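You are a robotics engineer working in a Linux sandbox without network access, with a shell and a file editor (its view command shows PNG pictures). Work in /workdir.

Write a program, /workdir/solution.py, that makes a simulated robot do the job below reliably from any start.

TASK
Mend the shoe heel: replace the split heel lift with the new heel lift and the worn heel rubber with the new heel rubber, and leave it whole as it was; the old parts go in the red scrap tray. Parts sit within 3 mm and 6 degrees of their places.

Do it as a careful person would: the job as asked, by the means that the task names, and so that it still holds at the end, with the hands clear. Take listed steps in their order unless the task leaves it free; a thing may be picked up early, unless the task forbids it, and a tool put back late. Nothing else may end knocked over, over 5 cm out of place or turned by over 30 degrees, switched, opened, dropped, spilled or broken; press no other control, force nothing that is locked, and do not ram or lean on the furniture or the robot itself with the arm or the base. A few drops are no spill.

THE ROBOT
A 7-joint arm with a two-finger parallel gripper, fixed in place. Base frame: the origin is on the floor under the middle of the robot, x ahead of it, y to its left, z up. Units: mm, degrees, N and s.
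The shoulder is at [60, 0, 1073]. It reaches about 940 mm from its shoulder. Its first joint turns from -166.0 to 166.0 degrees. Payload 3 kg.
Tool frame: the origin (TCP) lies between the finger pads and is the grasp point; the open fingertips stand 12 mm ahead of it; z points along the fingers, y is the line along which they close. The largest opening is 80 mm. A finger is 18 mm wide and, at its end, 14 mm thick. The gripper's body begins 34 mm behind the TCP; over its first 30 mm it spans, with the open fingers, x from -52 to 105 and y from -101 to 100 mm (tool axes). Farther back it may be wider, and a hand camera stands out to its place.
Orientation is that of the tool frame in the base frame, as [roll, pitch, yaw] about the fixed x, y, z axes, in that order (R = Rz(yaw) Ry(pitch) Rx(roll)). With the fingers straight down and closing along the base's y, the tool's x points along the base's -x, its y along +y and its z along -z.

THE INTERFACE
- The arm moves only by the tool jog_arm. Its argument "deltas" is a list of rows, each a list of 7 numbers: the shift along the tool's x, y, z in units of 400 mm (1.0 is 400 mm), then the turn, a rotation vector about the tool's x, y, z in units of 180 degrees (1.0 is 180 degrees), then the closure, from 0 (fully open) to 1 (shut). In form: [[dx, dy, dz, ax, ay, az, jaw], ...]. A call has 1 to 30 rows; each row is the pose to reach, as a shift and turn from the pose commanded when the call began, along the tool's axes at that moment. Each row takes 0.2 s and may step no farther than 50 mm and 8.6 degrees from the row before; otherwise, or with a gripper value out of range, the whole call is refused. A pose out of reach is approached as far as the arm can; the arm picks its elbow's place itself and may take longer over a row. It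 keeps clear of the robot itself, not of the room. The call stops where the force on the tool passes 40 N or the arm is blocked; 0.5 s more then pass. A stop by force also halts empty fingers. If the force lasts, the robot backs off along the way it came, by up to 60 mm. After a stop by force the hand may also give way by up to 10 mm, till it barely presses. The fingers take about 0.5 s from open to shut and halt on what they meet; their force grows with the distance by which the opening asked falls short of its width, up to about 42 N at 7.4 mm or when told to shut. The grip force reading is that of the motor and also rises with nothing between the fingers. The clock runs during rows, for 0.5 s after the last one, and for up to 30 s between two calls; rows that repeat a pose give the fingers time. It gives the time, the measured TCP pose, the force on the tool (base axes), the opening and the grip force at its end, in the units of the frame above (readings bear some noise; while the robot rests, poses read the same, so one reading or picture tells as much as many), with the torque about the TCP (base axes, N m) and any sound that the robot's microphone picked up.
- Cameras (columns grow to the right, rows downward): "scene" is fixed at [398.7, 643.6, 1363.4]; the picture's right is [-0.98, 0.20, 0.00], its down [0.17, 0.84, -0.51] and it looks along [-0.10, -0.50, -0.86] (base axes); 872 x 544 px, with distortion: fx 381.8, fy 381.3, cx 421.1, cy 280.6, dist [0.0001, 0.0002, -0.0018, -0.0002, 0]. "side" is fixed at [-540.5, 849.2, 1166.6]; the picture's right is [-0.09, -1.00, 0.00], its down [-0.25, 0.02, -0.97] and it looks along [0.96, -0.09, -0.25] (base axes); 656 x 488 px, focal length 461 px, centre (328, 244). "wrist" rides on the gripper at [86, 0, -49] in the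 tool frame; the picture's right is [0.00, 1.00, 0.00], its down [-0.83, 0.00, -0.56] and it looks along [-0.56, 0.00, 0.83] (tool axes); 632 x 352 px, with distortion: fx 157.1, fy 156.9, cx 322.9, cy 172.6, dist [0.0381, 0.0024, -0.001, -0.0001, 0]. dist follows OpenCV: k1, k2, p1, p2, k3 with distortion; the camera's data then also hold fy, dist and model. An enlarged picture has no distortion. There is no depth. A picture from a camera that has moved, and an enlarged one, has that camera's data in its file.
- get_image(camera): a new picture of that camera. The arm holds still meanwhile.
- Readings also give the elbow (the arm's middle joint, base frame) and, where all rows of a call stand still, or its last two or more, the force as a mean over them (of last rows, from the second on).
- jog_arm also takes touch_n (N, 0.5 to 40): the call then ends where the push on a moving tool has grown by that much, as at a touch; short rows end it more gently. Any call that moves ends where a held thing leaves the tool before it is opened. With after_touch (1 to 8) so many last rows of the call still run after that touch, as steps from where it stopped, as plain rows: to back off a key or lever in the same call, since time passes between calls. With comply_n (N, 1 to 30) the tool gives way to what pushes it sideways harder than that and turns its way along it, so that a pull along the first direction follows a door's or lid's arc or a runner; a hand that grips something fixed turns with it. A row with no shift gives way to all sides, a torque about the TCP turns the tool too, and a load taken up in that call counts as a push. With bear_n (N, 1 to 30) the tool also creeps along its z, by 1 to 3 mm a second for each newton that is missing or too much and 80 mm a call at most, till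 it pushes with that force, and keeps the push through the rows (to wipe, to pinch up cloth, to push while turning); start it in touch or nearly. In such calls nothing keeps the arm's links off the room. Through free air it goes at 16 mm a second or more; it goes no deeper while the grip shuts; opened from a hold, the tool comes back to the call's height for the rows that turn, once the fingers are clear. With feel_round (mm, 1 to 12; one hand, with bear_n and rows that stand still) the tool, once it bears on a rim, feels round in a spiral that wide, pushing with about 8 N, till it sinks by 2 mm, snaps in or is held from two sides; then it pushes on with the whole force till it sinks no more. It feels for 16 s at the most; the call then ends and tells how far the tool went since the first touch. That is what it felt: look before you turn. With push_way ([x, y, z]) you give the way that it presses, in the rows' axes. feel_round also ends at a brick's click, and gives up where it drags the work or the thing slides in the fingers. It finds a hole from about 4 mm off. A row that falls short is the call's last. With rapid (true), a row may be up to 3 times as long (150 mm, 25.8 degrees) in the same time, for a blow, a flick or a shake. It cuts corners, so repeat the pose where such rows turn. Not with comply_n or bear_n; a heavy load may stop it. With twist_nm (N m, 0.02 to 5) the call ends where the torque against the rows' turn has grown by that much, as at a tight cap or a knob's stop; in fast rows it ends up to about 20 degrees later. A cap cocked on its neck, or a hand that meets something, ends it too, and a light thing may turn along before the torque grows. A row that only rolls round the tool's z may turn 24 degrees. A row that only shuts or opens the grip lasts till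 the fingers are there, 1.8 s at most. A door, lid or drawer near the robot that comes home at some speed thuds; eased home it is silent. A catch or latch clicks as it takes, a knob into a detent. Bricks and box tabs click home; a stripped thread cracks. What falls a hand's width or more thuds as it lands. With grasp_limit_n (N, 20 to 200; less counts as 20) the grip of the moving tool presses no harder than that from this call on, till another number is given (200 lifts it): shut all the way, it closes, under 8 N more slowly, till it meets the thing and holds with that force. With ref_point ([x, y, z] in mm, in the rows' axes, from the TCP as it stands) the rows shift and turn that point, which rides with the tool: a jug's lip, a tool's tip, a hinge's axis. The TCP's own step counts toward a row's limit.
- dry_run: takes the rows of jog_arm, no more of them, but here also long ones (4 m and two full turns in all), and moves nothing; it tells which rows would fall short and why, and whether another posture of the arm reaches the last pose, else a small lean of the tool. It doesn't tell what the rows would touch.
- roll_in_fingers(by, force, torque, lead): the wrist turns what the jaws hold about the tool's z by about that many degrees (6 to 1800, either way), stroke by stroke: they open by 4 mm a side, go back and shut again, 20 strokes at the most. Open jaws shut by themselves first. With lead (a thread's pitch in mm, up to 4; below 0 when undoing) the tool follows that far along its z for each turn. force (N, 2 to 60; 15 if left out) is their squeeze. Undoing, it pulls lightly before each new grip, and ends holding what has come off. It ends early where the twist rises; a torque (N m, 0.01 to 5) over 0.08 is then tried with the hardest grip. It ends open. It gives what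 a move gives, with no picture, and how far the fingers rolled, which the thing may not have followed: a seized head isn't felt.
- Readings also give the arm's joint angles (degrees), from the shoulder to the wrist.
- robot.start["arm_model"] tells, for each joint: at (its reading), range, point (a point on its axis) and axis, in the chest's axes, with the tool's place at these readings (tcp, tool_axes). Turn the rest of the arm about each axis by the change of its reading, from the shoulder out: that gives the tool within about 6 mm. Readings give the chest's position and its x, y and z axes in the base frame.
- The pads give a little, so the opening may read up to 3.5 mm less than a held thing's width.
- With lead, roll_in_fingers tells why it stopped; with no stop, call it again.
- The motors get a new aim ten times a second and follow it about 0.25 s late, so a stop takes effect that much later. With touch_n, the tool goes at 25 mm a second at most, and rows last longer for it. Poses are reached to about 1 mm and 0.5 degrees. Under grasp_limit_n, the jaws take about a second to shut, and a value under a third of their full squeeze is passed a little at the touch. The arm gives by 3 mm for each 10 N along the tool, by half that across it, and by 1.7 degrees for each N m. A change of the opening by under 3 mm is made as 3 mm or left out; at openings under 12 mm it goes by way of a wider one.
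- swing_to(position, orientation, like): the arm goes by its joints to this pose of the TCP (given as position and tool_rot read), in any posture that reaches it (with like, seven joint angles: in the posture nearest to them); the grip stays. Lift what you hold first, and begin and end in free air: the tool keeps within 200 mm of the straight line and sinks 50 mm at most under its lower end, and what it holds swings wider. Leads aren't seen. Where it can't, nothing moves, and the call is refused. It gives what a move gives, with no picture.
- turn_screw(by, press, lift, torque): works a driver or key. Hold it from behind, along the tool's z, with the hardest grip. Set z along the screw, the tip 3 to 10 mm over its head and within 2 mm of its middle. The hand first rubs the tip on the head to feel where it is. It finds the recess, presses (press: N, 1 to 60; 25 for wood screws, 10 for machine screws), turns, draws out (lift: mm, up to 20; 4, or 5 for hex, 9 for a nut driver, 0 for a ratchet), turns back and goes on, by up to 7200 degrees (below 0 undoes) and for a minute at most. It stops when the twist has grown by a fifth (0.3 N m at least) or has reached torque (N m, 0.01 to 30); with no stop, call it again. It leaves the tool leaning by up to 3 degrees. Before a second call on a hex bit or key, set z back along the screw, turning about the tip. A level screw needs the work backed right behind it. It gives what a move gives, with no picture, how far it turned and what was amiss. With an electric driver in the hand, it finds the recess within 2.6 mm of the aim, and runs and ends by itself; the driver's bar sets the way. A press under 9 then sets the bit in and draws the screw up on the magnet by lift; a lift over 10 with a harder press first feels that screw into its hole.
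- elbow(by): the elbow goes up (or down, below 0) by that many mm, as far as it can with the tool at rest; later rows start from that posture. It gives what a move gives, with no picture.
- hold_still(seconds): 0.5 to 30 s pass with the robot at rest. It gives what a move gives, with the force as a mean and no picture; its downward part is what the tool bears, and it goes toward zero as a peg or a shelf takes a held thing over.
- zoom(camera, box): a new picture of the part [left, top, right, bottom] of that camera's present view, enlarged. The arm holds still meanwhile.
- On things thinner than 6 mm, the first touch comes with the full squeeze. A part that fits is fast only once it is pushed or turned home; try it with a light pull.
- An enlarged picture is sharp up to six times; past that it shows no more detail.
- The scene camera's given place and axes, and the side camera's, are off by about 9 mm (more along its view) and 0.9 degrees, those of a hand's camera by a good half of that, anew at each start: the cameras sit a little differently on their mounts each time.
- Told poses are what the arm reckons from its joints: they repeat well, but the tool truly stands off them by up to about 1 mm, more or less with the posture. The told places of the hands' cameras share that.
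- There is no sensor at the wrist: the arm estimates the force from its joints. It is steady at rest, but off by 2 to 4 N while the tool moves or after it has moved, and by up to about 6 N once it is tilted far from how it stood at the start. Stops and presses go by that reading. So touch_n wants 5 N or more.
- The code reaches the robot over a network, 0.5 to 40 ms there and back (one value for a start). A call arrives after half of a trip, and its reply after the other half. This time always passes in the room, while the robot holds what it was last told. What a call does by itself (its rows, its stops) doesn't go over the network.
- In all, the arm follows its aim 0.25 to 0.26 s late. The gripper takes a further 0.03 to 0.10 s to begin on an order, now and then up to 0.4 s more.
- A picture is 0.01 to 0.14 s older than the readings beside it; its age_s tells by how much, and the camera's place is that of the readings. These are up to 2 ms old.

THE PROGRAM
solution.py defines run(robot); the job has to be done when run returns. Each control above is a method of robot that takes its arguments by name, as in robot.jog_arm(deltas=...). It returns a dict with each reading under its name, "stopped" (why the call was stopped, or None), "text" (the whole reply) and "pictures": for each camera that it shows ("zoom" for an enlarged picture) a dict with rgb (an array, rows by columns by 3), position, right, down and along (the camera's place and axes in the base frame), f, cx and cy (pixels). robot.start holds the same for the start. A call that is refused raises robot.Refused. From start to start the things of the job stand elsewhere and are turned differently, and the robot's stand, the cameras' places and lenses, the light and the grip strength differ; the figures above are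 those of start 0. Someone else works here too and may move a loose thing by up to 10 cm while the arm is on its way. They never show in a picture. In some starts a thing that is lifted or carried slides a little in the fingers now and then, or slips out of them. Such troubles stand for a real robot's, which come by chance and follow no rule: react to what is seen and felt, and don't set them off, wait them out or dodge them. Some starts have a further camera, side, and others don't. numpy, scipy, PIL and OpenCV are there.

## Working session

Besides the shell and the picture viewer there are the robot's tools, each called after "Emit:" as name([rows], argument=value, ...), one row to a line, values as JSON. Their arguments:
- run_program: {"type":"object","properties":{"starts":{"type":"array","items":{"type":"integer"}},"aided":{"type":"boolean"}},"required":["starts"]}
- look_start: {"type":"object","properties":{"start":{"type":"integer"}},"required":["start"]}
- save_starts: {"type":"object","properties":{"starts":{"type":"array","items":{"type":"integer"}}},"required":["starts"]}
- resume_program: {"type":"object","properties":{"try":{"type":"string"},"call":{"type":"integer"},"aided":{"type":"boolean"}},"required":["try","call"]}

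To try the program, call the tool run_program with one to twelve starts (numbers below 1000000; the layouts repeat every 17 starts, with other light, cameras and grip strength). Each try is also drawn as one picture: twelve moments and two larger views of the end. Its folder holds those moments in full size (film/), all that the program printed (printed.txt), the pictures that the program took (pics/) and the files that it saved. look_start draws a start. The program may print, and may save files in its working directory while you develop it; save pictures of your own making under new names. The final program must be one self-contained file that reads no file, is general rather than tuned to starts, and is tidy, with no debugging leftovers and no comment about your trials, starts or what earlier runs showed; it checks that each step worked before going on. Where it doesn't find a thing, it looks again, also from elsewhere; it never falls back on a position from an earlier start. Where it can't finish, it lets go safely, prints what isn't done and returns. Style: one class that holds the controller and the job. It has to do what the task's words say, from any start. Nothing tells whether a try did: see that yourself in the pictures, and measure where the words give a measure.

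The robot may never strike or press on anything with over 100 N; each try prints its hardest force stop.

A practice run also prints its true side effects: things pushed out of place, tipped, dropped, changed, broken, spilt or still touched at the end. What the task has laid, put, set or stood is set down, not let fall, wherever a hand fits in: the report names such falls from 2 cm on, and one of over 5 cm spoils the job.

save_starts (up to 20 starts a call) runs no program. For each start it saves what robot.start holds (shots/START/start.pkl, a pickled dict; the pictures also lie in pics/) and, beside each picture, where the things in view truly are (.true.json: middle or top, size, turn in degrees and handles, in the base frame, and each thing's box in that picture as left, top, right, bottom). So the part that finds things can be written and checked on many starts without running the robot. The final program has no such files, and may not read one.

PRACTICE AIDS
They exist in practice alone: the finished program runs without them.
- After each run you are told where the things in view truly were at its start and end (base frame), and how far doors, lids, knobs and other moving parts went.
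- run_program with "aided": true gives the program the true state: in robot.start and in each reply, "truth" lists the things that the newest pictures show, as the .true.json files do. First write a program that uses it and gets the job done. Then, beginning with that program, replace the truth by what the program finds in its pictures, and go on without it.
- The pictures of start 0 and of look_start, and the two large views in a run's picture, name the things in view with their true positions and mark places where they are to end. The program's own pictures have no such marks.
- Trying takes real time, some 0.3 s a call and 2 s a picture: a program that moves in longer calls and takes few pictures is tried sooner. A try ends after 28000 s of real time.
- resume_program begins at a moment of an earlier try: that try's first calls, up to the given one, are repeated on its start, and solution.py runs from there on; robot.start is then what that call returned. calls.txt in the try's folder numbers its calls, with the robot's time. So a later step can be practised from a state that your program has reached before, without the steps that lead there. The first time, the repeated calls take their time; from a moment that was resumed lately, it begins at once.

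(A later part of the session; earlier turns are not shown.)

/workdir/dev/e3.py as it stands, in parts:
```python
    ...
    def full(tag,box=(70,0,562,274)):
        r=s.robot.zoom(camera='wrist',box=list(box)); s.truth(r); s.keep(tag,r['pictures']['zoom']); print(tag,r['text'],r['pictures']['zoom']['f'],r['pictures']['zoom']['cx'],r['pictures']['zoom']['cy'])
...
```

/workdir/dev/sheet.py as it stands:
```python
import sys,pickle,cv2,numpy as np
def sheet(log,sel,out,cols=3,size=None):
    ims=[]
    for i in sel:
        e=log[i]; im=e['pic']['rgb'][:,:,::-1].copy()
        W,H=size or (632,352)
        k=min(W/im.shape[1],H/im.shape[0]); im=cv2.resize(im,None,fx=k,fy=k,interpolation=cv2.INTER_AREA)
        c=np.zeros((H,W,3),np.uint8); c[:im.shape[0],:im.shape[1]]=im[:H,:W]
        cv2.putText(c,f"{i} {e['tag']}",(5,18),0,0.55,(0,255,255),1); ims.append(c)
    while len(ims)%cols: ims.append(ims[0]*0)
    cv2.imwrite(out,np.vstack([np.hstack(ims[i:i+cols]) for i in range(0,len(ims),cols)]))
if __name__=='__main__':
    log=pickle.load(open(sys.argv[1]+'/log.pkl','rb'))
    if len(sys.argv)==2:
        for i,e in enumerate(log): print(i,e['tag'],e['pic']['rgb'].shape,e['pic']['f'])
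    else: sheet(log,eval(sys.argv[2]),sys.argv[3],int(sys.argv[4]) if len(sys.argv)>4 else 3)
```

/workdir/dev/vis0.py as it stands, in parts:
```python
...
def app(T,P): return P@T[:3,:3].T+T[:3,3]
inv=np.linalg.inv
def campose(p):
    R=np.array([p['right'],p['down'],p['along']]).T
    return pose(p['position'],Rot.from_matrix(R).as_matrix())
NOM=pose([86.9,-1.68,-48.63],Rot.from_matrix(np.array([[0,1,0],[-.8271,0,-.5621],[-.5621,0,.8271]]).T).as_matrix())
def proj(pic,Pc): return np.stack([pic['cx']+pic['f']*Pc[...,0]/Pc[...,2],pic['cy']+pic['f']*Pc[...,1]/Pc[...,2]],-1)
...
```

View /workdir/v/a.png

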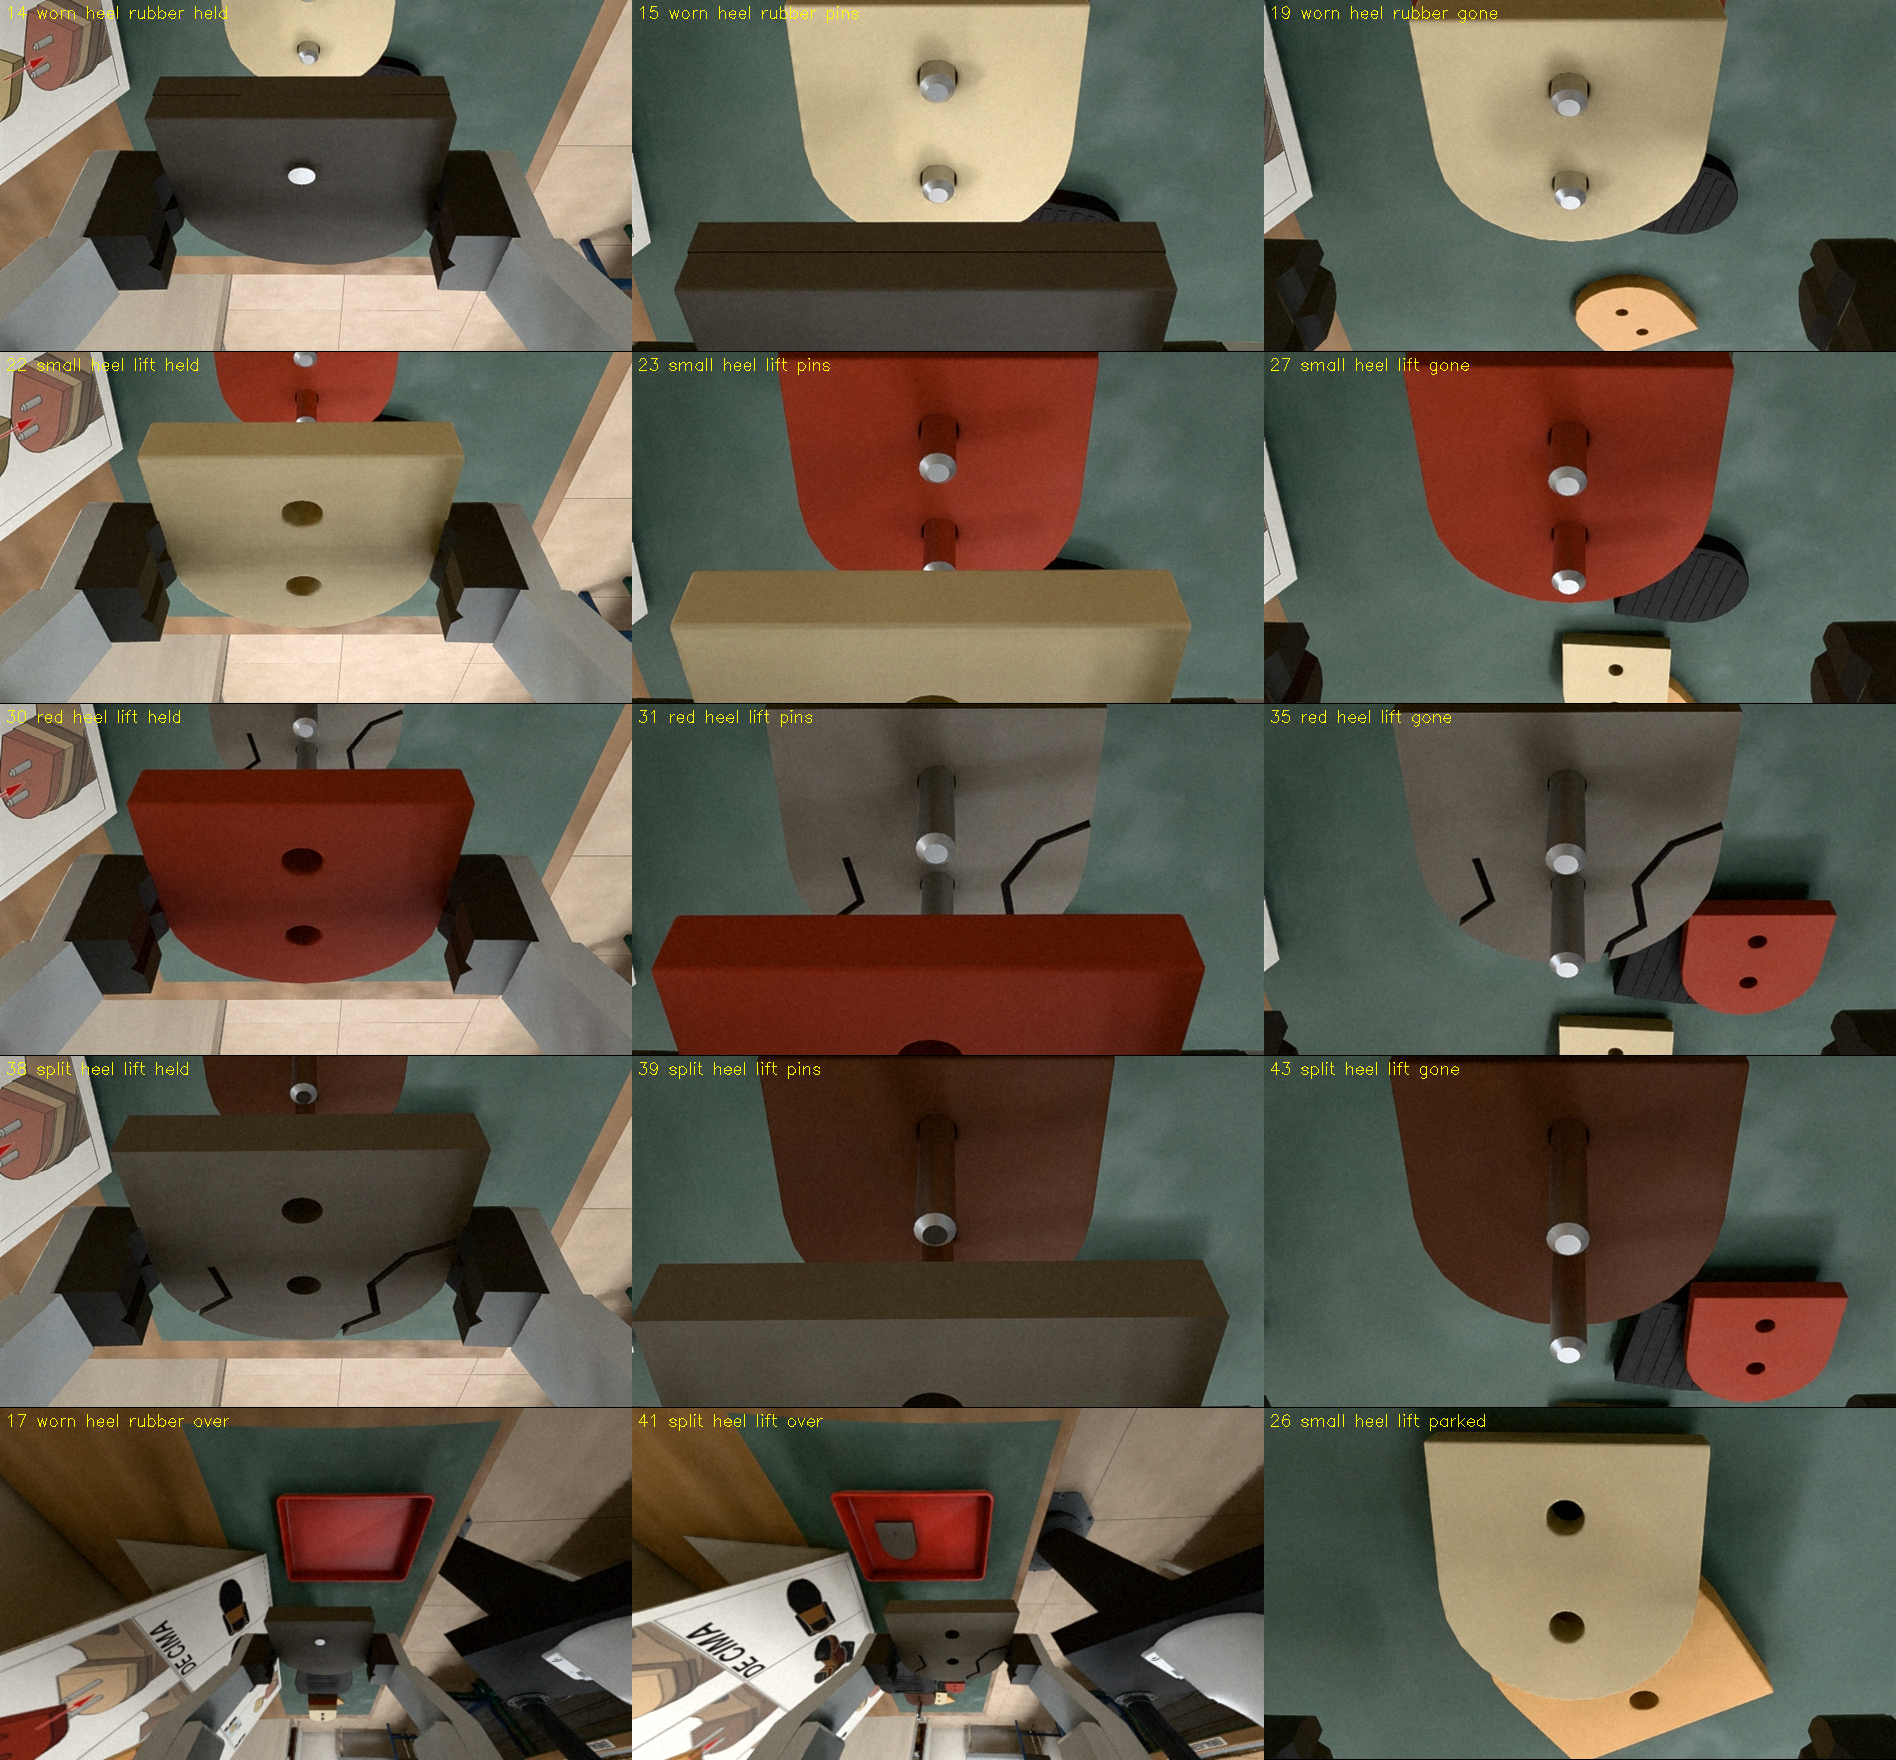

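```bash
cd /workdir && python3 dev/sheet.py runs/004_start3 | tr '\n' ';'; cat > dev/lay.py <<'E'
import json,glob,numpy as np,pickle
L={}
for s in range(17):
    T={}
    for f in glob.glob(f'/workdir/shots/{s}/pics/*.true.json'):
        for o in json.load(open(f))['things']:
            if 'centre' in o or o['name'] not in T: T[o['name']]=o
    L[s]=T
u=np.array([1,-1,0])/2**.5; v=np.array([1,1,0])/2**.5
def origin(T):
    c=[np.array(T[n]['centre'])+u*d for n,d in (('worn heel rubber',.75),('small heel lift',1.85),('red heel lift',3.25),('split heel lift',4.3),('broad heel lift',5.5)) if n in T]
    o=np.mean(c,0);o[2]=740;return o
if __name__=='__main__':
  for s,T in L.items():
    o=origin(T);r=[]
    for n in('new heel lift','new heel rubber'):
        if n in T: d=np.array(T[n]['centre'])-o;r.append('(%4.0f %4.0f yaw %4.0f)'%(d@u,d@v,(T[n]['yaw']+45)%360))
        else: r.append('?')
    print(s,o[:2].round(),'rad %.0f az %.0f'%(np.hypot(o[0]-60,o[1]),np.degrees(np.arctan2(o[1],o[0]-60))),*r)
E
python3 dev/lay.py
```

```text
0 hand315 (488, 656, 3) 1994.8;1 hand315 (545, 872, 3) 938.2;2 hand225 (488, 656, 3) 1994.8;3 hand225 (545, 872, 3) 938.2;4 hand180 (488, 656, 3) 1994.8;5 hand180 (545, 872, 3) 938.2;0 [415. 636.] rad 728 az 61 (-196 -114 yaw   96) ( -90  -73 yaw  246)
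1 [415. 565.] rad 667 az 58 (-129    6 yaw  339) ( -49  -87 yaw  216)
2 [415. 495.] rad 609 az 54 ( -77 -123 yaw  149) ( -87  -33 yaw  331)
3 [344. 495.] rad 571 az 60 (  77  -88 yaw  318) (-120  -35 yaw  130)
4 [379. 530.] rad 619 az 59 (-121  -97 yaw  356) (-102   11 yaw  296)
5 [309. 601.] rad 650 az 68 (-130   72 yaw  153) ( -14   72 yaw  125)
6 [344. 495.] rad 571 az 60 ( -52 -101 yaw  220) (-229   28 yaw  241)
7 [415. 636.] rad 728 az 61 (-280 -103 yaw  286) (-129  -69 yaw  311)
8 [450. 601.] rad 716 az 57 (-114   16 yaw   15) (-216  -37 yaw  316)
9 [379. 459.] rad 559 az 55 ( -77   46 yaw   33) (-171 -129 yaw   96)
10 [379. 459.] rad 559 az 55 (-230  -29 yaw  212) (-132  -48 yaw   78)
11 [379. 459.] rad 559 az 55 (-139   35 yaw  339) (-184 -104 yaw  171)
12 [273. 565.] rad 604 az 69 (-167  -34 yaw  317) ( -74 -111 yaw  303)
13 [450. 601.] rad 716 az 57 (-107   42 yaw   45) ( -44 -126 yaw  133)
14 [450. 530.] rad 658 az 54 (-173 -102 yaw  292) ( -66   37 yaw  121)
15 [309. 459.] rad 522 az 62 (-234  -44 yaw  122) ( -78   39 yaw  247)
16 [379. 601.] rad 680 az 62 (-218  -56 yaw   10) ( -37 -118 yaw   21)
```

```bash
cd /workdir && python3 - <<'E'
import pickle,sys,cv2,numpy as np
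sys.path.insert(0,'dev')
from sheet import sheet
log=pickle.load(open('runs/004_start3/log.pkl','rb'))
sheet(log,range(len(log)),'v/a.png',3,(656,488))
E
```

```text
(no output)
```

View /workdir/v/a.png

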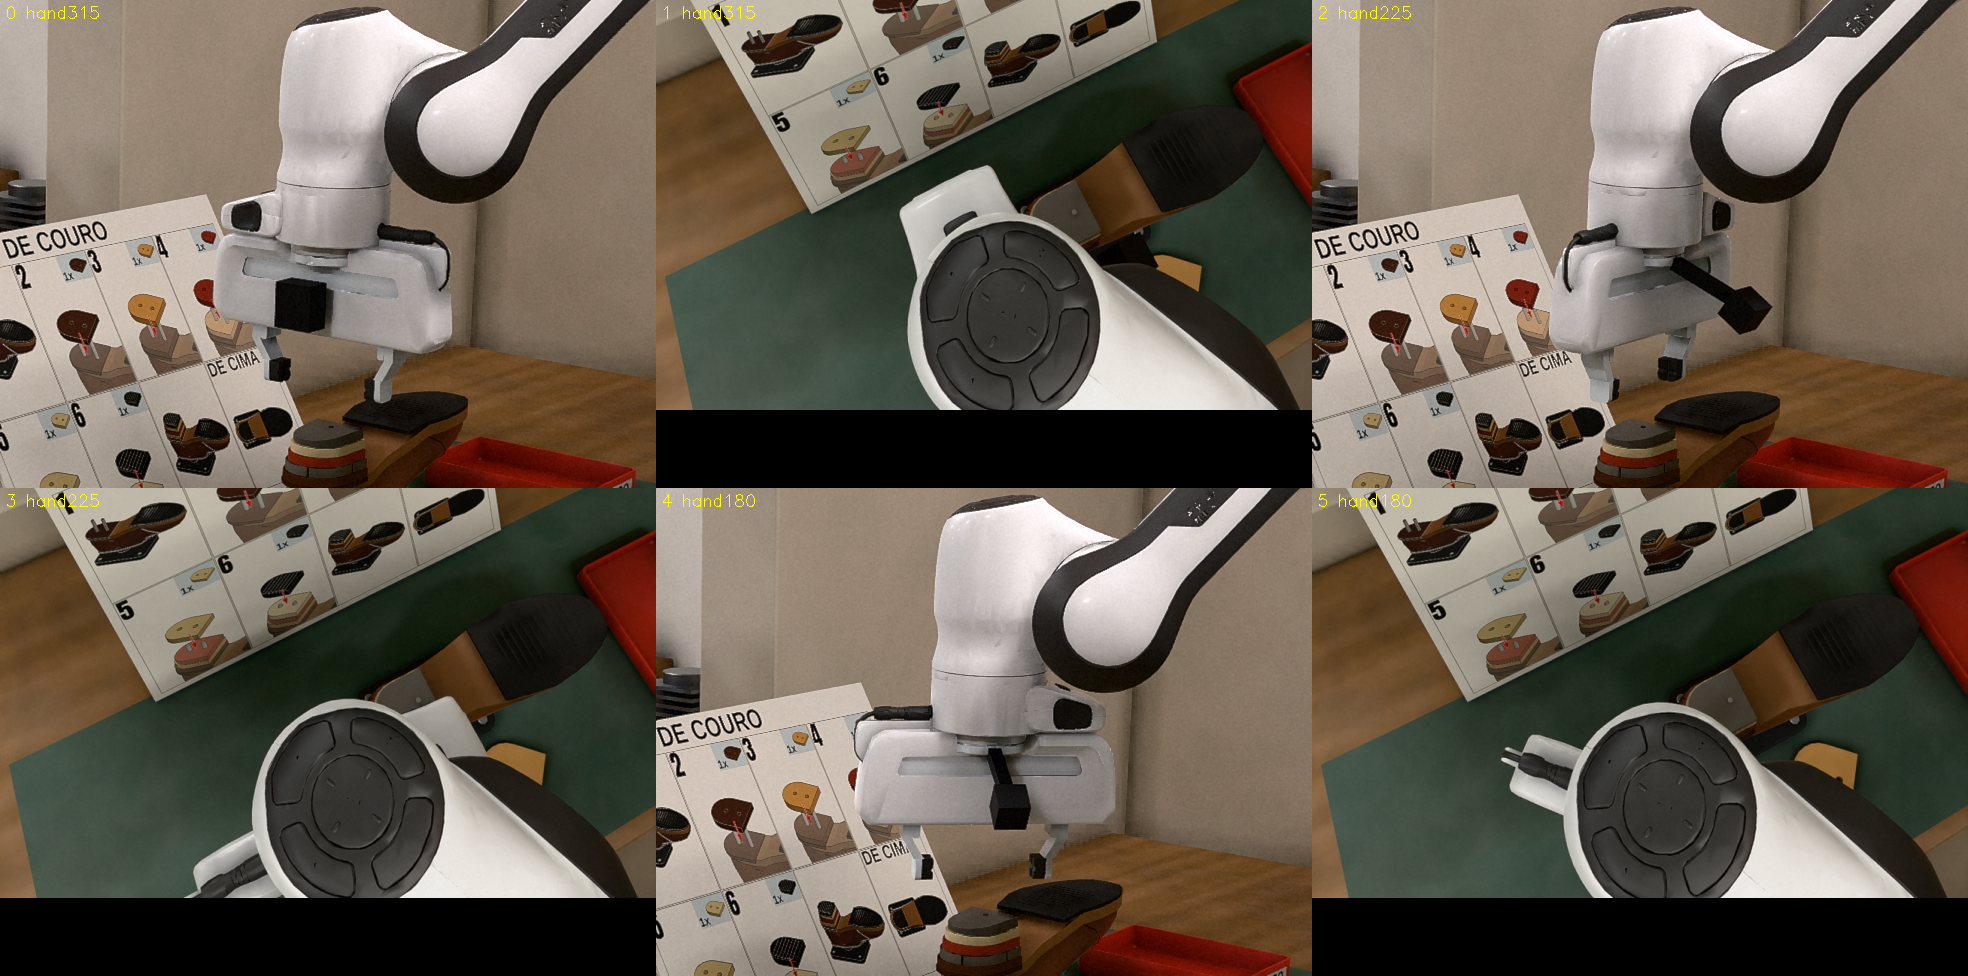

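```bash
cd /workdir && cat > dev/col.py <<'E'
from vis0 import *
import glob
from lay import L,origin,u,v
rows={}
def feat(c): c=np.asarray(c,float)+4; return np.array([np.log(c[0]/c[1]),np.log(c[2]/c[1]),np.log(c.mean())])
def med(pic,X,r):
    M=inv(campose(pic));g=np.linspace(-r,r,7);P=np.array([X+[a,b,0] for a in g for b in g]);uv=proj(pic,app(M,P)).round().astype(int)
    ok=(uv[:,0]>=0)&(uv[:,0]<632)&(uv[:,1]>=0)&(uv[:,1]<351)
    return np.median(pic['rgb'][uv[ok,1],uv[ok,0]],0) if ok.any() else np.full(3,np.nan)
for d in sorted(glob.glob('../runs/005_*')):
    s=int(d.split('start')[1]);log=pickle.load(open(d+'/log.pkl','rb'));T=L[s%17];o=origin(T);Z=np.array([0,0,1.])
    mat=med(log[0]['pic'],o+u*150-v*120,30)
    print(s,'mat',mat,'left',med(log[2]['pic'],o-u*320-v*20,20),'right',med(log[3]['pic'],o+u*150-v*120,20))
    def add(n,c): rows.setdefault(n,[]).append(feat(c)-feat(mat))
    rows.setdefault('matabs',[]).append(feat(mat))
    add('mat left',med(log[2]['pic'],o-u*320-v*20,20))
    add('worn over',med(log[0]['pic'],o+Z*117,6))
    for k in range(4,9): add('worn cal%d'%(k-4),med(log[k]['pic'],o+Z*117,6))
    add('lift',med(log[9]['pic'],np.array(T['new heel lift']['centre']),10))
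    add('rubber',med(log[10]['pic'],np.array(T['new heel rubber']['centre']),10))
    add('tray',med(log[3]['pic'],o+u*312-v*35,20))
    add('wood',med(log[3]['pic'],o+u*470-v*0,20))
    px=log[0]['pic']['rgb'][235:290,200:420].reshape(-1,3);add('white',np.median(px[px.sum(1)>np.percentile(px.sum(1),60)],0))
for n,r in rows.items(): r=np.array(r);print('%-12s'%n,'mean',np.nanmean(r,0),'min',np.nanmin(r,0),'max',np.nanmax(r,0))
log=pickle.load(open('../runs/003_start10/log.pkl','rb'))
def box(i,x,y): return np.median(log[i]['pic']['rgb'][y-8:y+8,x-8:x+8].reshape(-1,3),0)
mat=box(19,80,180);print(mat,box(35,100,200),box(26,100,100))
for n,a in dict(small=(19,230,100),smallh=(22,230,140),smallp=(26,250,100),red=(27,230,100),redh=(30,230,140),redp=(35,470,230),split=(35,230,100),splith=(38,230,140),broad=(43,230,100),wornh=(14,230,150),rub=(27,440,230)).items(): print(n,feat(box(*a))-feat(mat))
E
cd dev && python3 col.py
```

```text
17 mat [56. 75. 70.] left [63. 82. 77.] right [61. 80. 75.]
18 mat [60. 76. 69.] left [ 91. 112. 104.] right [56. 71. 64.]
19 mat [58. 68. 60.] left [79. 90. 81.] right [52. 62. 54.]
21 mat [57. 68. 59.] left [85. 96. 86.] right [58. 68. 60.]
22 mat [51. 64. 56.] left [71. 85. 77.] right [48. 59. 52.]
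23 mat [61. 76. 64.] left [111. 127. 114.] right [54. 68. 56.]
24 mat [65. 79. 73.] left [77. 91. 86.] right [62. 75. 69.]
25 mat [65. 92. 95.] left [ 73.  99. 103.] right [67. 94. 98.]
28 mat [58. 73. 64.] left [101. 119. 110.] right [64. 81. 70.]
29 mat [57. 73. 65.] left [ 96. 113. 106.] right [55. 69. 62.]
31 mat [77. 93. 84.] left [105. 123. 115.] right [77. 93. 84.]
32 mat [43. 63. 58.] left [ 92. 116. 110.] right [43. 63. 58.]
matabs       mean [-0.228 -0.096  4.26 ] min [-0.355 -0.163  4.072] max [-0.15   0.031  4.485]
mat left     mean [0.05  0.029 0.338] min [0.023 0.005 0.084] max [0.131 0.058 0.629]
worn over    mean [0.26  0.044 0.308] min [ 0.214 -0.005  0.019] max [0.337 0.085 0.653]
worn cal0    mean [0.261 0.038 0.229] min [ 0.215 -0.014 -0.128] max [0.336 0.082 0.592]
worn cal1    mean [0.261 0.027 0.184] min [ 0.217 -0.05  -0.292] max [0.329 0.081 0.67 ]
worn cal2    mean [0.269 0.036 0.131] min [ 0.23   0.006 -0.141] max [0.335 0.076 0.56 ]
worn cal3    mean [0.276 0.015 0.06 ] min [ 0.225 -0.086 -0.389] max [0.346 0.064 0.489]
worn cal4    mean [0.271 0.026 0.024] min [ 0.222 -0.016 -0.35 ] max [0.329 0.084 0.268]
lift         mean [ 0.499 -0.357  0.772] min [ 0.41  -0.409  0.476] max [ 0.578 -0.263  1.022]
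rubber       mean [ 0.283  0.139 -1.339] min [-0.097  0.038 -1.589] max [ 0.5    0.268 -0.884]
tray         mean [ 1.666 -0.317  0.022] min [ 1.53  -0.434 -0.224] max [ 1.796 -0.259  0.277]
wood         mean [ 0.518 -0.325  0.137] min [ 0.46  -0.383 -0.099] max [ 0.606 -0.252  0.384]
white        mean [0.238 0.059 0.873] min [0.196 0.025 0.764] max [0.319 0.092 1.052]
[67. 82. 73.] [71. 86. 77.] [52. 66. 55.]
small [ 0.291 -0.128  0.754]
smallh [ 0.286 -0.153  0.615]
smallp [ 0.304 -0.16   0.627]
red [ 1.214 -0.4   -0.066]
redh [ 1.263 -0.456 -0.343]
redp [ 1.076 -0.157  0.136]
split [ 0.261 -0.016  0.058]
splith [ 0.261 -0.044 -0.132]
broad [ 0.755 -0.409 -0.635]
wornh [ 0.237  0.029 -0.208]
rub [ 0.172  0.13  -0.425]
```

```bash
cd /workdir && python3 - <<'E'
import pickle,cv2,numpy as np
ims=[]
for s in range(0,17):
    p=pickle.load(open(f'shots/{s}/start.pkl','rb'))['pictures']
    a=cv2.resize(p['scene']['rgb'],(320,200),interpolation=cv2.INTER_AREA);b=cv2.resize(p['wrist']['rgb'],(340,200),interpolation=cv2.INTER_AREA)
    im=np.hstack([a,b])[:,:,::-1].copy();cv2.putText(im,str(s),(5,18),0,.6,(0,255,255),2);ims.append(im)
ims.append(ims[0]*0)
cv2.imwrite('v/a.png',np.vstack([np.hstack(ims[i:i+3]) for i in range(0,18,3)]))
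E
```

```text
(no output)
```

View /workdir/v/a.png

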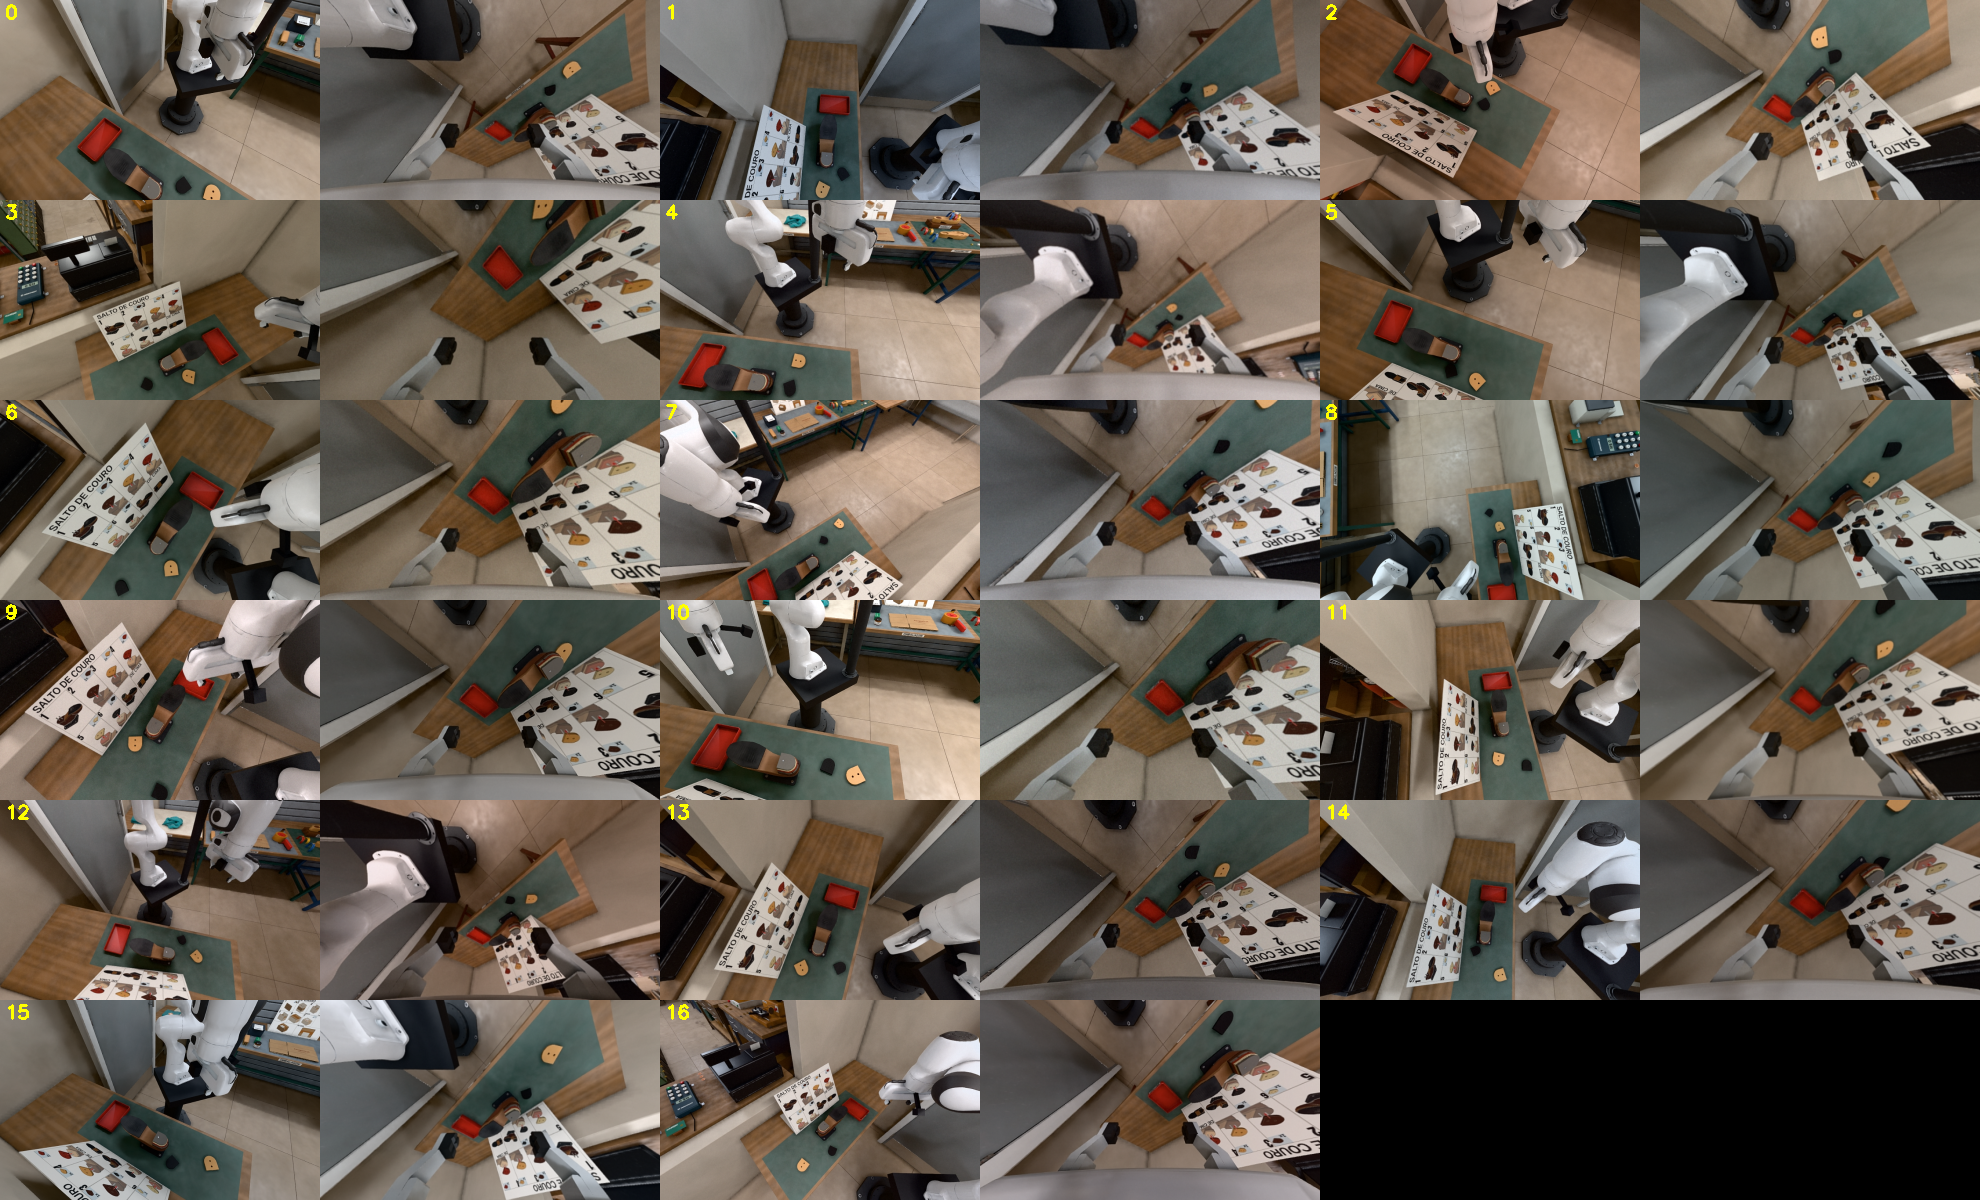

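```bash
mkdir -p /workdir/dev/src && cd /workdir/dev/src && cat > a_head.py <<'E'
"""Mends a shoe heel: a new lift for the split one, a new rubber for the worn one.

Units are mm, degrees and N, and poses are 4 x 4 matrices. A part's frame lies on its underside,
midway between its two holes, with x toward its straight edge. The heel's frame lies on the mat
under the two pins, with x toward the toe.
"""
import itertools

import cv2
import numpy as np
from numpy.linalg import inv, norm
from scipy.spatial.transform import Rotation

WORN, SMALL, RED, SPLIT = 'worn heel rubber', 'small heel lift', 'red heel lift', 'split heel lift'
BROAD, NEW_LIFT, NEW_RUBBER = 'broad heel lift', 'new heel lift', 'new heel rubber'

# The parts are D-shaped plates: length behind the origin, half width, thickness, seat's height.
PARTS = {
    BROAD: (36.3, 29.35, 8.0, 76.0),
    SPLIT: (33.9, 27.9, 8.0, 84.0),
    NEW_LIFT: (33.9, 27.9, 8.0, 84.0),
    RED: (31.8, 26.4, 8.0, 92.0),
    SMALL: (29.0, 24.85, 8.0, 100.0),
    WORN: (26.8, 23.3, 9.55, 108.0),
    NEW_RUBBER: (26.8, 23.3, 9.0, 108.0),
}
FRONT = 25.3
PIN_OFFSET, PIN_TOP, HOLE_RADIUS = 11.5, 112.8, 3.5
TRAY_OUTER, TRAY_INNER, TRAY_RIM, TRAY_FLOOR = (55.0, 85.0), (48.0, 78.0), 28.0, 4.0
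LEAFLET_HALF, LEAFLET_LENGTH, LEAFLET_LEAN = 210.0, 297.0, 27.0

# Ranges of log(red / green), log(blue / green) and log(brightness), less those of the mat.
TINTS = {
    'mat': ((-0.50, -0.45, -1.8), (0.11, 0.12, 0.9)),
    'tray': ((1.00, -0.90, -1.2), (2.50, 0.10, 0.9)),
    'leaflet': ((0.16, -0.04, 0.45), (0.36, 0.14, 1.5)),
    BROAD: ((0.55, -0.60, -1.1), (0.95, -0.12, 0.2)),
    SPLIT: ((0.18, -0.15, -0.5), (0.40, 0.09, 0.8)),
    NEW_LIFT: ((0.40, -0.60, 0.15), (0.72, -0.22, 1.4)),
    RED: ((0.85, -0.65, -0.7), (1.50, -0.05, 0.7)),
    SMALL: ((0.20, -0.30, 0.3), (0.42, -0.05, 1.4)),
    WORN: ((0.19, -0.12, -0.5), (0.38, 0.12, 0.7)),
    NEW_RUBBER: ((0.12, -0.10, -2.4), (0.60, 0.35, -0.3)),
}

# How far a fit may stray from its guess: shifts along x, y, z, then turns about them.
ON_PLANE = (10, 10, 1.0, 0.2, 0.2, 15)
LEVEL = (10, 10, 15, 0.5, 0.5, 15)
LOOSE = (8, 8, 8, 6, 10, 10)


def pose(position, rotation=np.eye(3)):
    frame = np.eye(4)
    frame[:3, :3], frame[:3, 3] = rotation, position
    return frame


def step(six):
    """The pose of a shift and a rotation vector."""
    return pose(six[:3], Rotation.from_rotvec(six[3:], degrees=True).as_matrix())


def six_of(frame):
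    return np.r_[frame[:3, 3], Rotation.from_matrix(frame[:3, :3]).as_rotvec(degrees=True)]


def flat(x=0.0, y=0.0, z=0.0, yaw=0.0):
    return step([x, y, z, 0, 0, yaw])


def apply(frame, points):
    return np.asarray(points, float) @ frame[:3, :3].T + frame[:3, 3]


def heading(vector):
    return np.degrees(np.arctan2(vector[1], vector[0]))


def wrap(angle):
    return (angle + 180) % 360 - 180


def outline(name):
    """A part's corners, anticlockwise."""
    back, half = PARTS[name][:2]
    turn = np.linspace(np.pi / 2, 1.5 * np.pi, 13)
    arc = np.c_[half - back + half * np.cos(turn), half * np.sin(turn)]
    return np.vstack([[FRONT, -half], [FRONT, half], arc])


def rectangle(half_x, half_y):
    return np.array([[1, -1], [1, 1], [-1, 1], [-1, -1]]) * [half_x, half_y]


def rim(corners, spacing):
    """Points along a polygon and its outward normals there."""
    points, normals = [], []
    for a, b in zip(corners, np.roll(corners, -1, axis=0)):
        count = max(1, round(norm(b - a) / spacing))
        points.append(a + (np.arange(count)[:, None] + 0.5) / count * (b - a))
        normals.append(np.tile([b[1] - a[1], a[0] - b[0]] / norm(b - a), (count, 1)))
    return np.vstack(points), np.vstack(normals)


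def visible_edges(name, eye, pixel):
    """Points and tangents of the part's edges that a camera at eye can tell apart."""
    points, normals = rim(outline(name), 1.8)
    top = np.full(len(points), PARTS[name][2])
    if name == WORN:
        top -= 0.1 * np.maximum(0, 9.8 - points[:, 0] + 0.52 * points[:, 1])
    wall = ((eye[:2] - points) * normals).sum(1) * top / norm(eye)
    upper = (wall <= 0) | ((wall > 4 * pixel) & (name != NEW_RUBBER))
    lower = wall > 0
    edges = [np.c_[points, top, normals][upper], np.c_[points, 0 * top, normals][lower]]
    if name not in (WORN, NEW_RUBBER):
        turn = np.radians(np.arange(0, 360, 22.5))
        ring = np.c_[np.cos(turn), np.sin(turn)]
        edges += [np.c_[HOLE_RADIUS * ring + [x, 0], np.full(len(ring), top[0]), ring]
                  for x in (PIN_OFFSET, -PIN_OFFSET)]
    edges = np.vstack(edges)
    return edges[:, :3], np.c_[-edges[:, 4], edges[:, 3], np.zeros(len(edges))]


def project(view, points):
    """The pixels of points given in the camera's frame."""
    depth = np.maximum(points[..., 2:], 1.0)
    return view['f'] * points[..., :2] / depth + [view['cx'], view['cy']]


def sample(image, pixels):
    pixels = np.clip(pixels, -1e4, 1e4).astype(np.float32)
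    return cv2.remap(image, pixels[..., 0], pixels[..., 1], cv2.INTER_LINEAR,
                     borderMode=cv2.BORDER_REPLICATE)


def in_picture(view, pixels):
    rows, columns = view['rgb'].shape[:2]
    return ((pixels > 3) & (pixels < [columns - 4, rows - 4])).all(-1)


def nearest_edges(view, pixels, normals, reach):
    """For each pixel, the edge next to it along its normal, and whether there is one."""
    offsets = np.arange(-reach - 1, reach + 1.01, 0.5)
    across = pixels[:, None] + offsets[:, None] * normals[:, None]
    along = np.c_[-normals[:, 1], normals[:, 0]][:, None]
    profile = np.mean([sample(view['rgb'], across + k * along) for k in (-2, -1, 0, 1, 2)], axis=0)
    slope = norm(profile[:, 2:] - profile[:, :-2], axis=2)
    before, here, after, offsets = slope[:, :-2], slope[:, 1:-1], slope[:, 2:], offsets[2:-2]
    peaks = (here >= before) & (here > after) & (here > 2.2)
    merit = peaks * np.sqrt(here) * np.exp(-(offsets / reach) ** 2)
    best = np.arange(len(pixels)), merit.argmax(1)
    bend = np.minimum((before - 2 * here + after)[best], -1e-6)
    offset = offsets[best[1]] + np.clip(0.25 * (before - after)[best] / bend, -0.5, 0.5)
    return pixels + offset[:, None] * normals, peaks[best] & in_picture(view, pixels)


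def solve(residual, start, slack, scale):
    """Robust least squares, with each unknown held near zero by its slack."""
    values, prior = np.array(start, float), np.diag(np.asarray(slack, float) ** -2)
    for _ in range(6):
        error = residual(values)
        slope = np.array([residual(values + 0.01 * unit) - error
                          for unit in np.eye(len(values))]) / 0.01
        weighted = slope / (scale ** 2 + error ** 2) / 4
        values -= np.linalg.solve(weighted @ slope.T + prior, weighted @ error + prior @ values)
    return values


def tint(rgb):
    rgb = np.asarray(rgb, np.float32) + 4
    return np.log(np.stack([rgb[..., 0] / rgb[..., 1], rgb[..., 2] / rgb[..., 1], rgb.mean(-1)], -1))


def edge_field(image):
    """Each pixel's edge as a doubled-angle vector: 0 long on plain ground, 1 on a clear edge."""
    logs = np.log(image + 12)
    dx, dy = (cv2.Sobel(logs, cv2.CV_32F, *order, scale=1 / 8) for order in ((1, 0), (0, 1)))
    xx, yy, xy = (dx * dx).sum(2), (dy * dy).sum(2), (dx * dy).sum(2)
    return np.dstack([xx - yy, 2 * xy]) / (xx + yy + 0.002)[..., None]


def stencil(corners, yaw, radius):
    """Weights that reward a region of this shape (in cells) and edges along its border."""
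    corners = corners @ flat(yaw=yaw)[:2, :2].T
    inside = np.zeros((2 * radius + 1,) * 2, np.uint8)
    cv2.fillPoly(inside, [np.round((corners + radius) * 16).astype(np.int32)], 1, shift=4)
    band = cv2.dilate(inside, cv2.getStructuringElement(cv2.MORPH_ELLIPSE, (9, 9))) - inside
    weights = np.zeros(inside.shape + (3,), np.float32)
    weights[..., 0] = inside / inside.sum() - band / band.sum()
    points, normals = rim(corners, 0.7)
    columns, rows = np.round(points + radius).astype(int).T
    doubled = np.c_[normals[:, 0] ** 2 - normals[:, 1] ** 2, 2 * normals.prod(1)]
    np.add.at(weights[..., 1:], (rows, columns), doubled / len(points))
    return weights


E
cat > c_eyes.py <<'E'
    # Seeing

    def camera(self, view):
        return view['tool'] @ self.mount

    def likeness(self, rgb, name):
        """How well colours suit a thing, from 0 to 1."""
        low, high = TINTS[name]
        colour = tint(rgb) - self.mat_tint
        excess = np.maximum(0, np.maximum(low - colour, colour - high)) / (0.06, 0.08, 0.2)
        return np.exp(-(excess ** 2).sum(-1)).astype(np.float32)

    def plan_view(self, view, plane, half, cell):
        """The picture laid onto a plane, with x along the columns, and which cells it covers."""
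        axes = [np.arange(-round(h / cell), round(h / cell) + 1) * cell for h in half]
        x, y = np.meshgrid(*axes)
        points = apply(inv(self.camera(view)) @ plane, np.dstack([x, y, 0 * x]))
        pixels = project(view, points)
        image = cv2.GaussianBlur(sample(view['rgb'], pixels), (0, 0), 0.7)
        return image, in_picture(view, pixels) & (points[..., 2] > 1), np.dstack([x, y])

    def matches(self, view, name, corners, plane, half, cell, yaws, count=3):
        """The likeliest poses of a flat shape on a plane, each with its score."""
        radius = int(norm(corners, axis=1).max() / cell) + 6
        image, seen, grid = self.plan_view(view, plane, np.add(half, radius * cell), cell)
        field = np.dstack([self.likeness(image, name), edge_field(image)]) * seen[..., None]
        scores = np.array([cv2.matchTemplate(field, stencil(corners / cell, yaw, radius),
                                             cv2.TM_CCORR) for yaw in yaws])
        best, grid = scores.max(0), grid[radius:-radius, radius:-radius]
        found = []
        for _ in range(count):
            at = np.unravel_index(best.argmax(), best.shape)
            found.append((best[at], plane @ flat(*grid[at], 0, yaws[scores[:, at[0], at[1]].argmax()])))
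            best[norm(grid - grid[at], axis=2) < 5] = -1
        return found

    def fit(self, view, name, guess, slack):
        """Fits a part's edges. Gives its pose, a score from 0 to 1 and the edge marks used."""
        base, values = inv(self.camera(view)) @ guess, np.zeros(6)
        pixel = norm(base[:3, 3]) / view['f']
        for reach in (3.0, 2.0, 1.4, 1.0, 0.8):
            place = base @ step(values)
            points, tangents = visible_edges(name, inv(place)[:3, 3], pixel)
            pixels = project(view, apply(place, points))
            ahead = project(view, apply(place, points + 0.1 * tangents)) - pixels
            normals = ahead[:, ::-1] * [1, -1] / (norm(ahead, axis=1, keepdims=True) + 1e-9)
            marks, found = nearest_edges(view, pixels, normals, max(2.5, reach / pixel))
            points, marks, normals = points[found], marks[found], normals[found]

            def misses(values):
                return ((project(view, apply(base @ step(values), points)) - marks) * normals).sum(1)

            values = solve(misses, values, slack, max(0.5, 0.25 * reach / pixel))
        close = abs(misses(values)) < max(0.7, 0.3 / pixel)
        face = np.c_[0.75 * rim(outline(name), 3.0)[0], np.zeros(len(rim(outline(name), 3.0)[0]))]
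        face = project(view, apply(base @ step(values) @ flat(z=PARTS[name][2]), face))
        colour = self.likeness(sample(view['rgb'], face[None]), name).mean()
        score = close.sum() / len(found) * np.sqrt(colour)
        return guess @ step(values), score, (points[close], marks[close], normals[close])

    def spot(self, view, name, plane, half, slack=ON_PLANE, heights=(0,), turn=180):
        """The best fit of a part that lies on a plane, or at one of these heights over it."""
        thick, cell = PARTS[name][2], 1.0 if max(half) <= 60 else 1.8
        yaws = np.arange(-turn, turn, 7.5)
        found = [match for height in heights for match in self.matches(
            view, name, outline(name), plane @ flat(z=height + thick), half, cell, yaws)]
        found.sort(key=lambda match: -match[0])
        fits = [self.fit(view, name, top @ flat(z=-thick), slack) for _, top in found[:5]]
        return max(fits, key=lambda fit: fit[1])

E
cd .. && cat > off.py <<'E'
import sys,pickle,glob,time,numpy as np,cv2
np.set_printoptions(precision=2,suppress=True,linewidth=170)
src=open('/workdir/dev/src/a_head.py').read()+'class HeelMender:\n'+open('/workdir/dev/src/c_eyes.py').read()
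exec(src)
from vis0 import NOM,campose
from lay import L,origin,u,v
def mk(p):
    return dict(rgb=cv2.GaussianBlur(p['rgb'].astype(np.float32),(0,0),0.8),f=p['f'],cx=p['cx'],cy=p['cy'],tool=campose(p)@inv(NOM))
def draw(m,view,name,P,im=None):
    im=np.clip(view['rgb'][:,:,::-1],0,255).astype(np.uint8).copy() if im is None else im
    M=inv(m.camera(view))@P
    pts,_=visible_edges(name,inv(M)[:3,3],norm(M[:3,3])/view['f'])
    for q in project(view,apply(M,pts)): cv2.circle(im,(int(q[0]*16),int(q[1]*16)),9,(0,255,0),-1,cv2.LINE_AA,4)
    return im
def save(ims,cols=3,out='/workdir/v/a.png'):
    ims=[cv2.resize(i,(632,351)) for i in ims]
    while len(ims)%cols: ims.append(ims[0]*0)
    cv2.imwrite(out,np.vstack([np.hstack(ims[i:i+cols]) for i in range(0,len(ims),cols)]))
E
cat > t1.py <<'E'
from off import *
ims=[]
for d in sorted(glob.glob('../runs/005_*')):
    s=int(d.split('start')[1]);log=pickle.load(open(d+'/log.pkl','rb'));T=L[s%17];o=origin(T)
    m=HeelMender();m.mount=NOM;V=mk(log[0]['pic']);H=flat(*o,-45)
    img,seen,g=m.plan_view(V,H@flat(0,-20),(350,130),4);c=tint(img[seen]);m.mat_tint=np.median(c[c[:,0]<-.05],0)
    t=time.time()
    P,sc,_=m.spot(V,WORN,H@flat(20,-20,108+9,30),(330,200),LEVEL,heights=(-36,-24,-12,0,12,24,36))
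    r=['%d heel %s %.2f %.1fs'%(s,six_of(inv(H@flat(z=108))@P)[[0,1,2,5]],sc,time.time()-t)]
    im=draw(m,V,WORN,P);dz=P[2,3]-848
    for n in (NEW_LIFT,NEW_RUBBER):
        P,sc,_=m.spot(V,n,H@flat(0,-20,dz),(400,160),LEVEL);im=draw(m,V,n,P,im)
        r.append('| %s %.0f %.2f'%(P[:3,3]-T[n]['centre'],wrap(heading(P[:,0])-T[n]['yaw']),sc))
    print(*r);ims.append(im)
save(ims)
E
python3 t1.py
```

```text
17 heel [-0.9   -6.477  8.616 -0.185] 0.96 4.7s | [ 3.374  5.884 -2.929] -1 0.84 | [-0.099  1.542 -4.015] -0 0.61
18 heel [-1.009 -4.027  6.151 -0.797] 0.91 4.8s | [-1.161  0.43  -6.45 ] 0 0.89 | [-2.98  -0.557  0.597] -0 0.99
19 heel [ 5.601 -8.266 -1.137 -0.697] 0.95 4.9s | [-4.257 -3.528 -7.662] -1 0.92 | [ -1.243 -10.187  -5.749] -1 1.00
21 heel [-0.348 -8.158  8.224 -0.211] 0.80 5.1s | [  2.75   -3.263 -11.821] -0 0.88 | [  1.195   0.528 -12.932] 0 1.00
22 heel [ 2.178 -2.352  5.795 -0.824] 0.95 5.2s | [-0.505  7.452 -7.217] 1 0.75 | [  78.134 -154.798   -5.52 ] 149 0.40
23 heel [-1.946 -9.674  1.385 -0.443] 0.90 5.1s | [-10.851  -5.255  -5.084] 0 0.97 | [-7.415 -4.326 -8.852] -0 0.99
24 heel [ 3.346 -4.901  2.503 -0.586] 0.85 5.4s | [  5.295  -2.304 -18.928] -0 0.84 | [  7.412  -1.436 -17.799] -0 0.96
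25 heel [ 3.634 -6.674 14.251 -0.669] 0.79 5.4s | [ 8.765 -0.935 -4.634] 0 0.79 | [ 5.076 -2.026 -2.283] -0 0.05
28 heel [-0.783 -6.967  7.597  0.215] 0.94 5.1s | [-5.132 -2.197 -5.936] 1 0.89 | [-6.951 -5.628  3.314] 0 0.93
29 heel [ 0.025 -6.327 11.848 -0.802] 0.80 5.3s | [ 1.942  0.577 -6.865] -0 0.68 | [ 3.309  0.845 -2.946] -1 0.94
31 heel [ -0.773 -10.283  13.209  -0.458] 0.80 5.2s | [-4.594 -3.813 -7.193] 0 0.68 | [ 0.194  0.941 -8.658] 0 0.90
32 heel [-0.722 -2.209  2.043 -1.464] 0.93 5.0s | [ 0.748  6.48  -2.259] -0 0.74 | [-1.157  1.781 -8.438] -1 0.55
```

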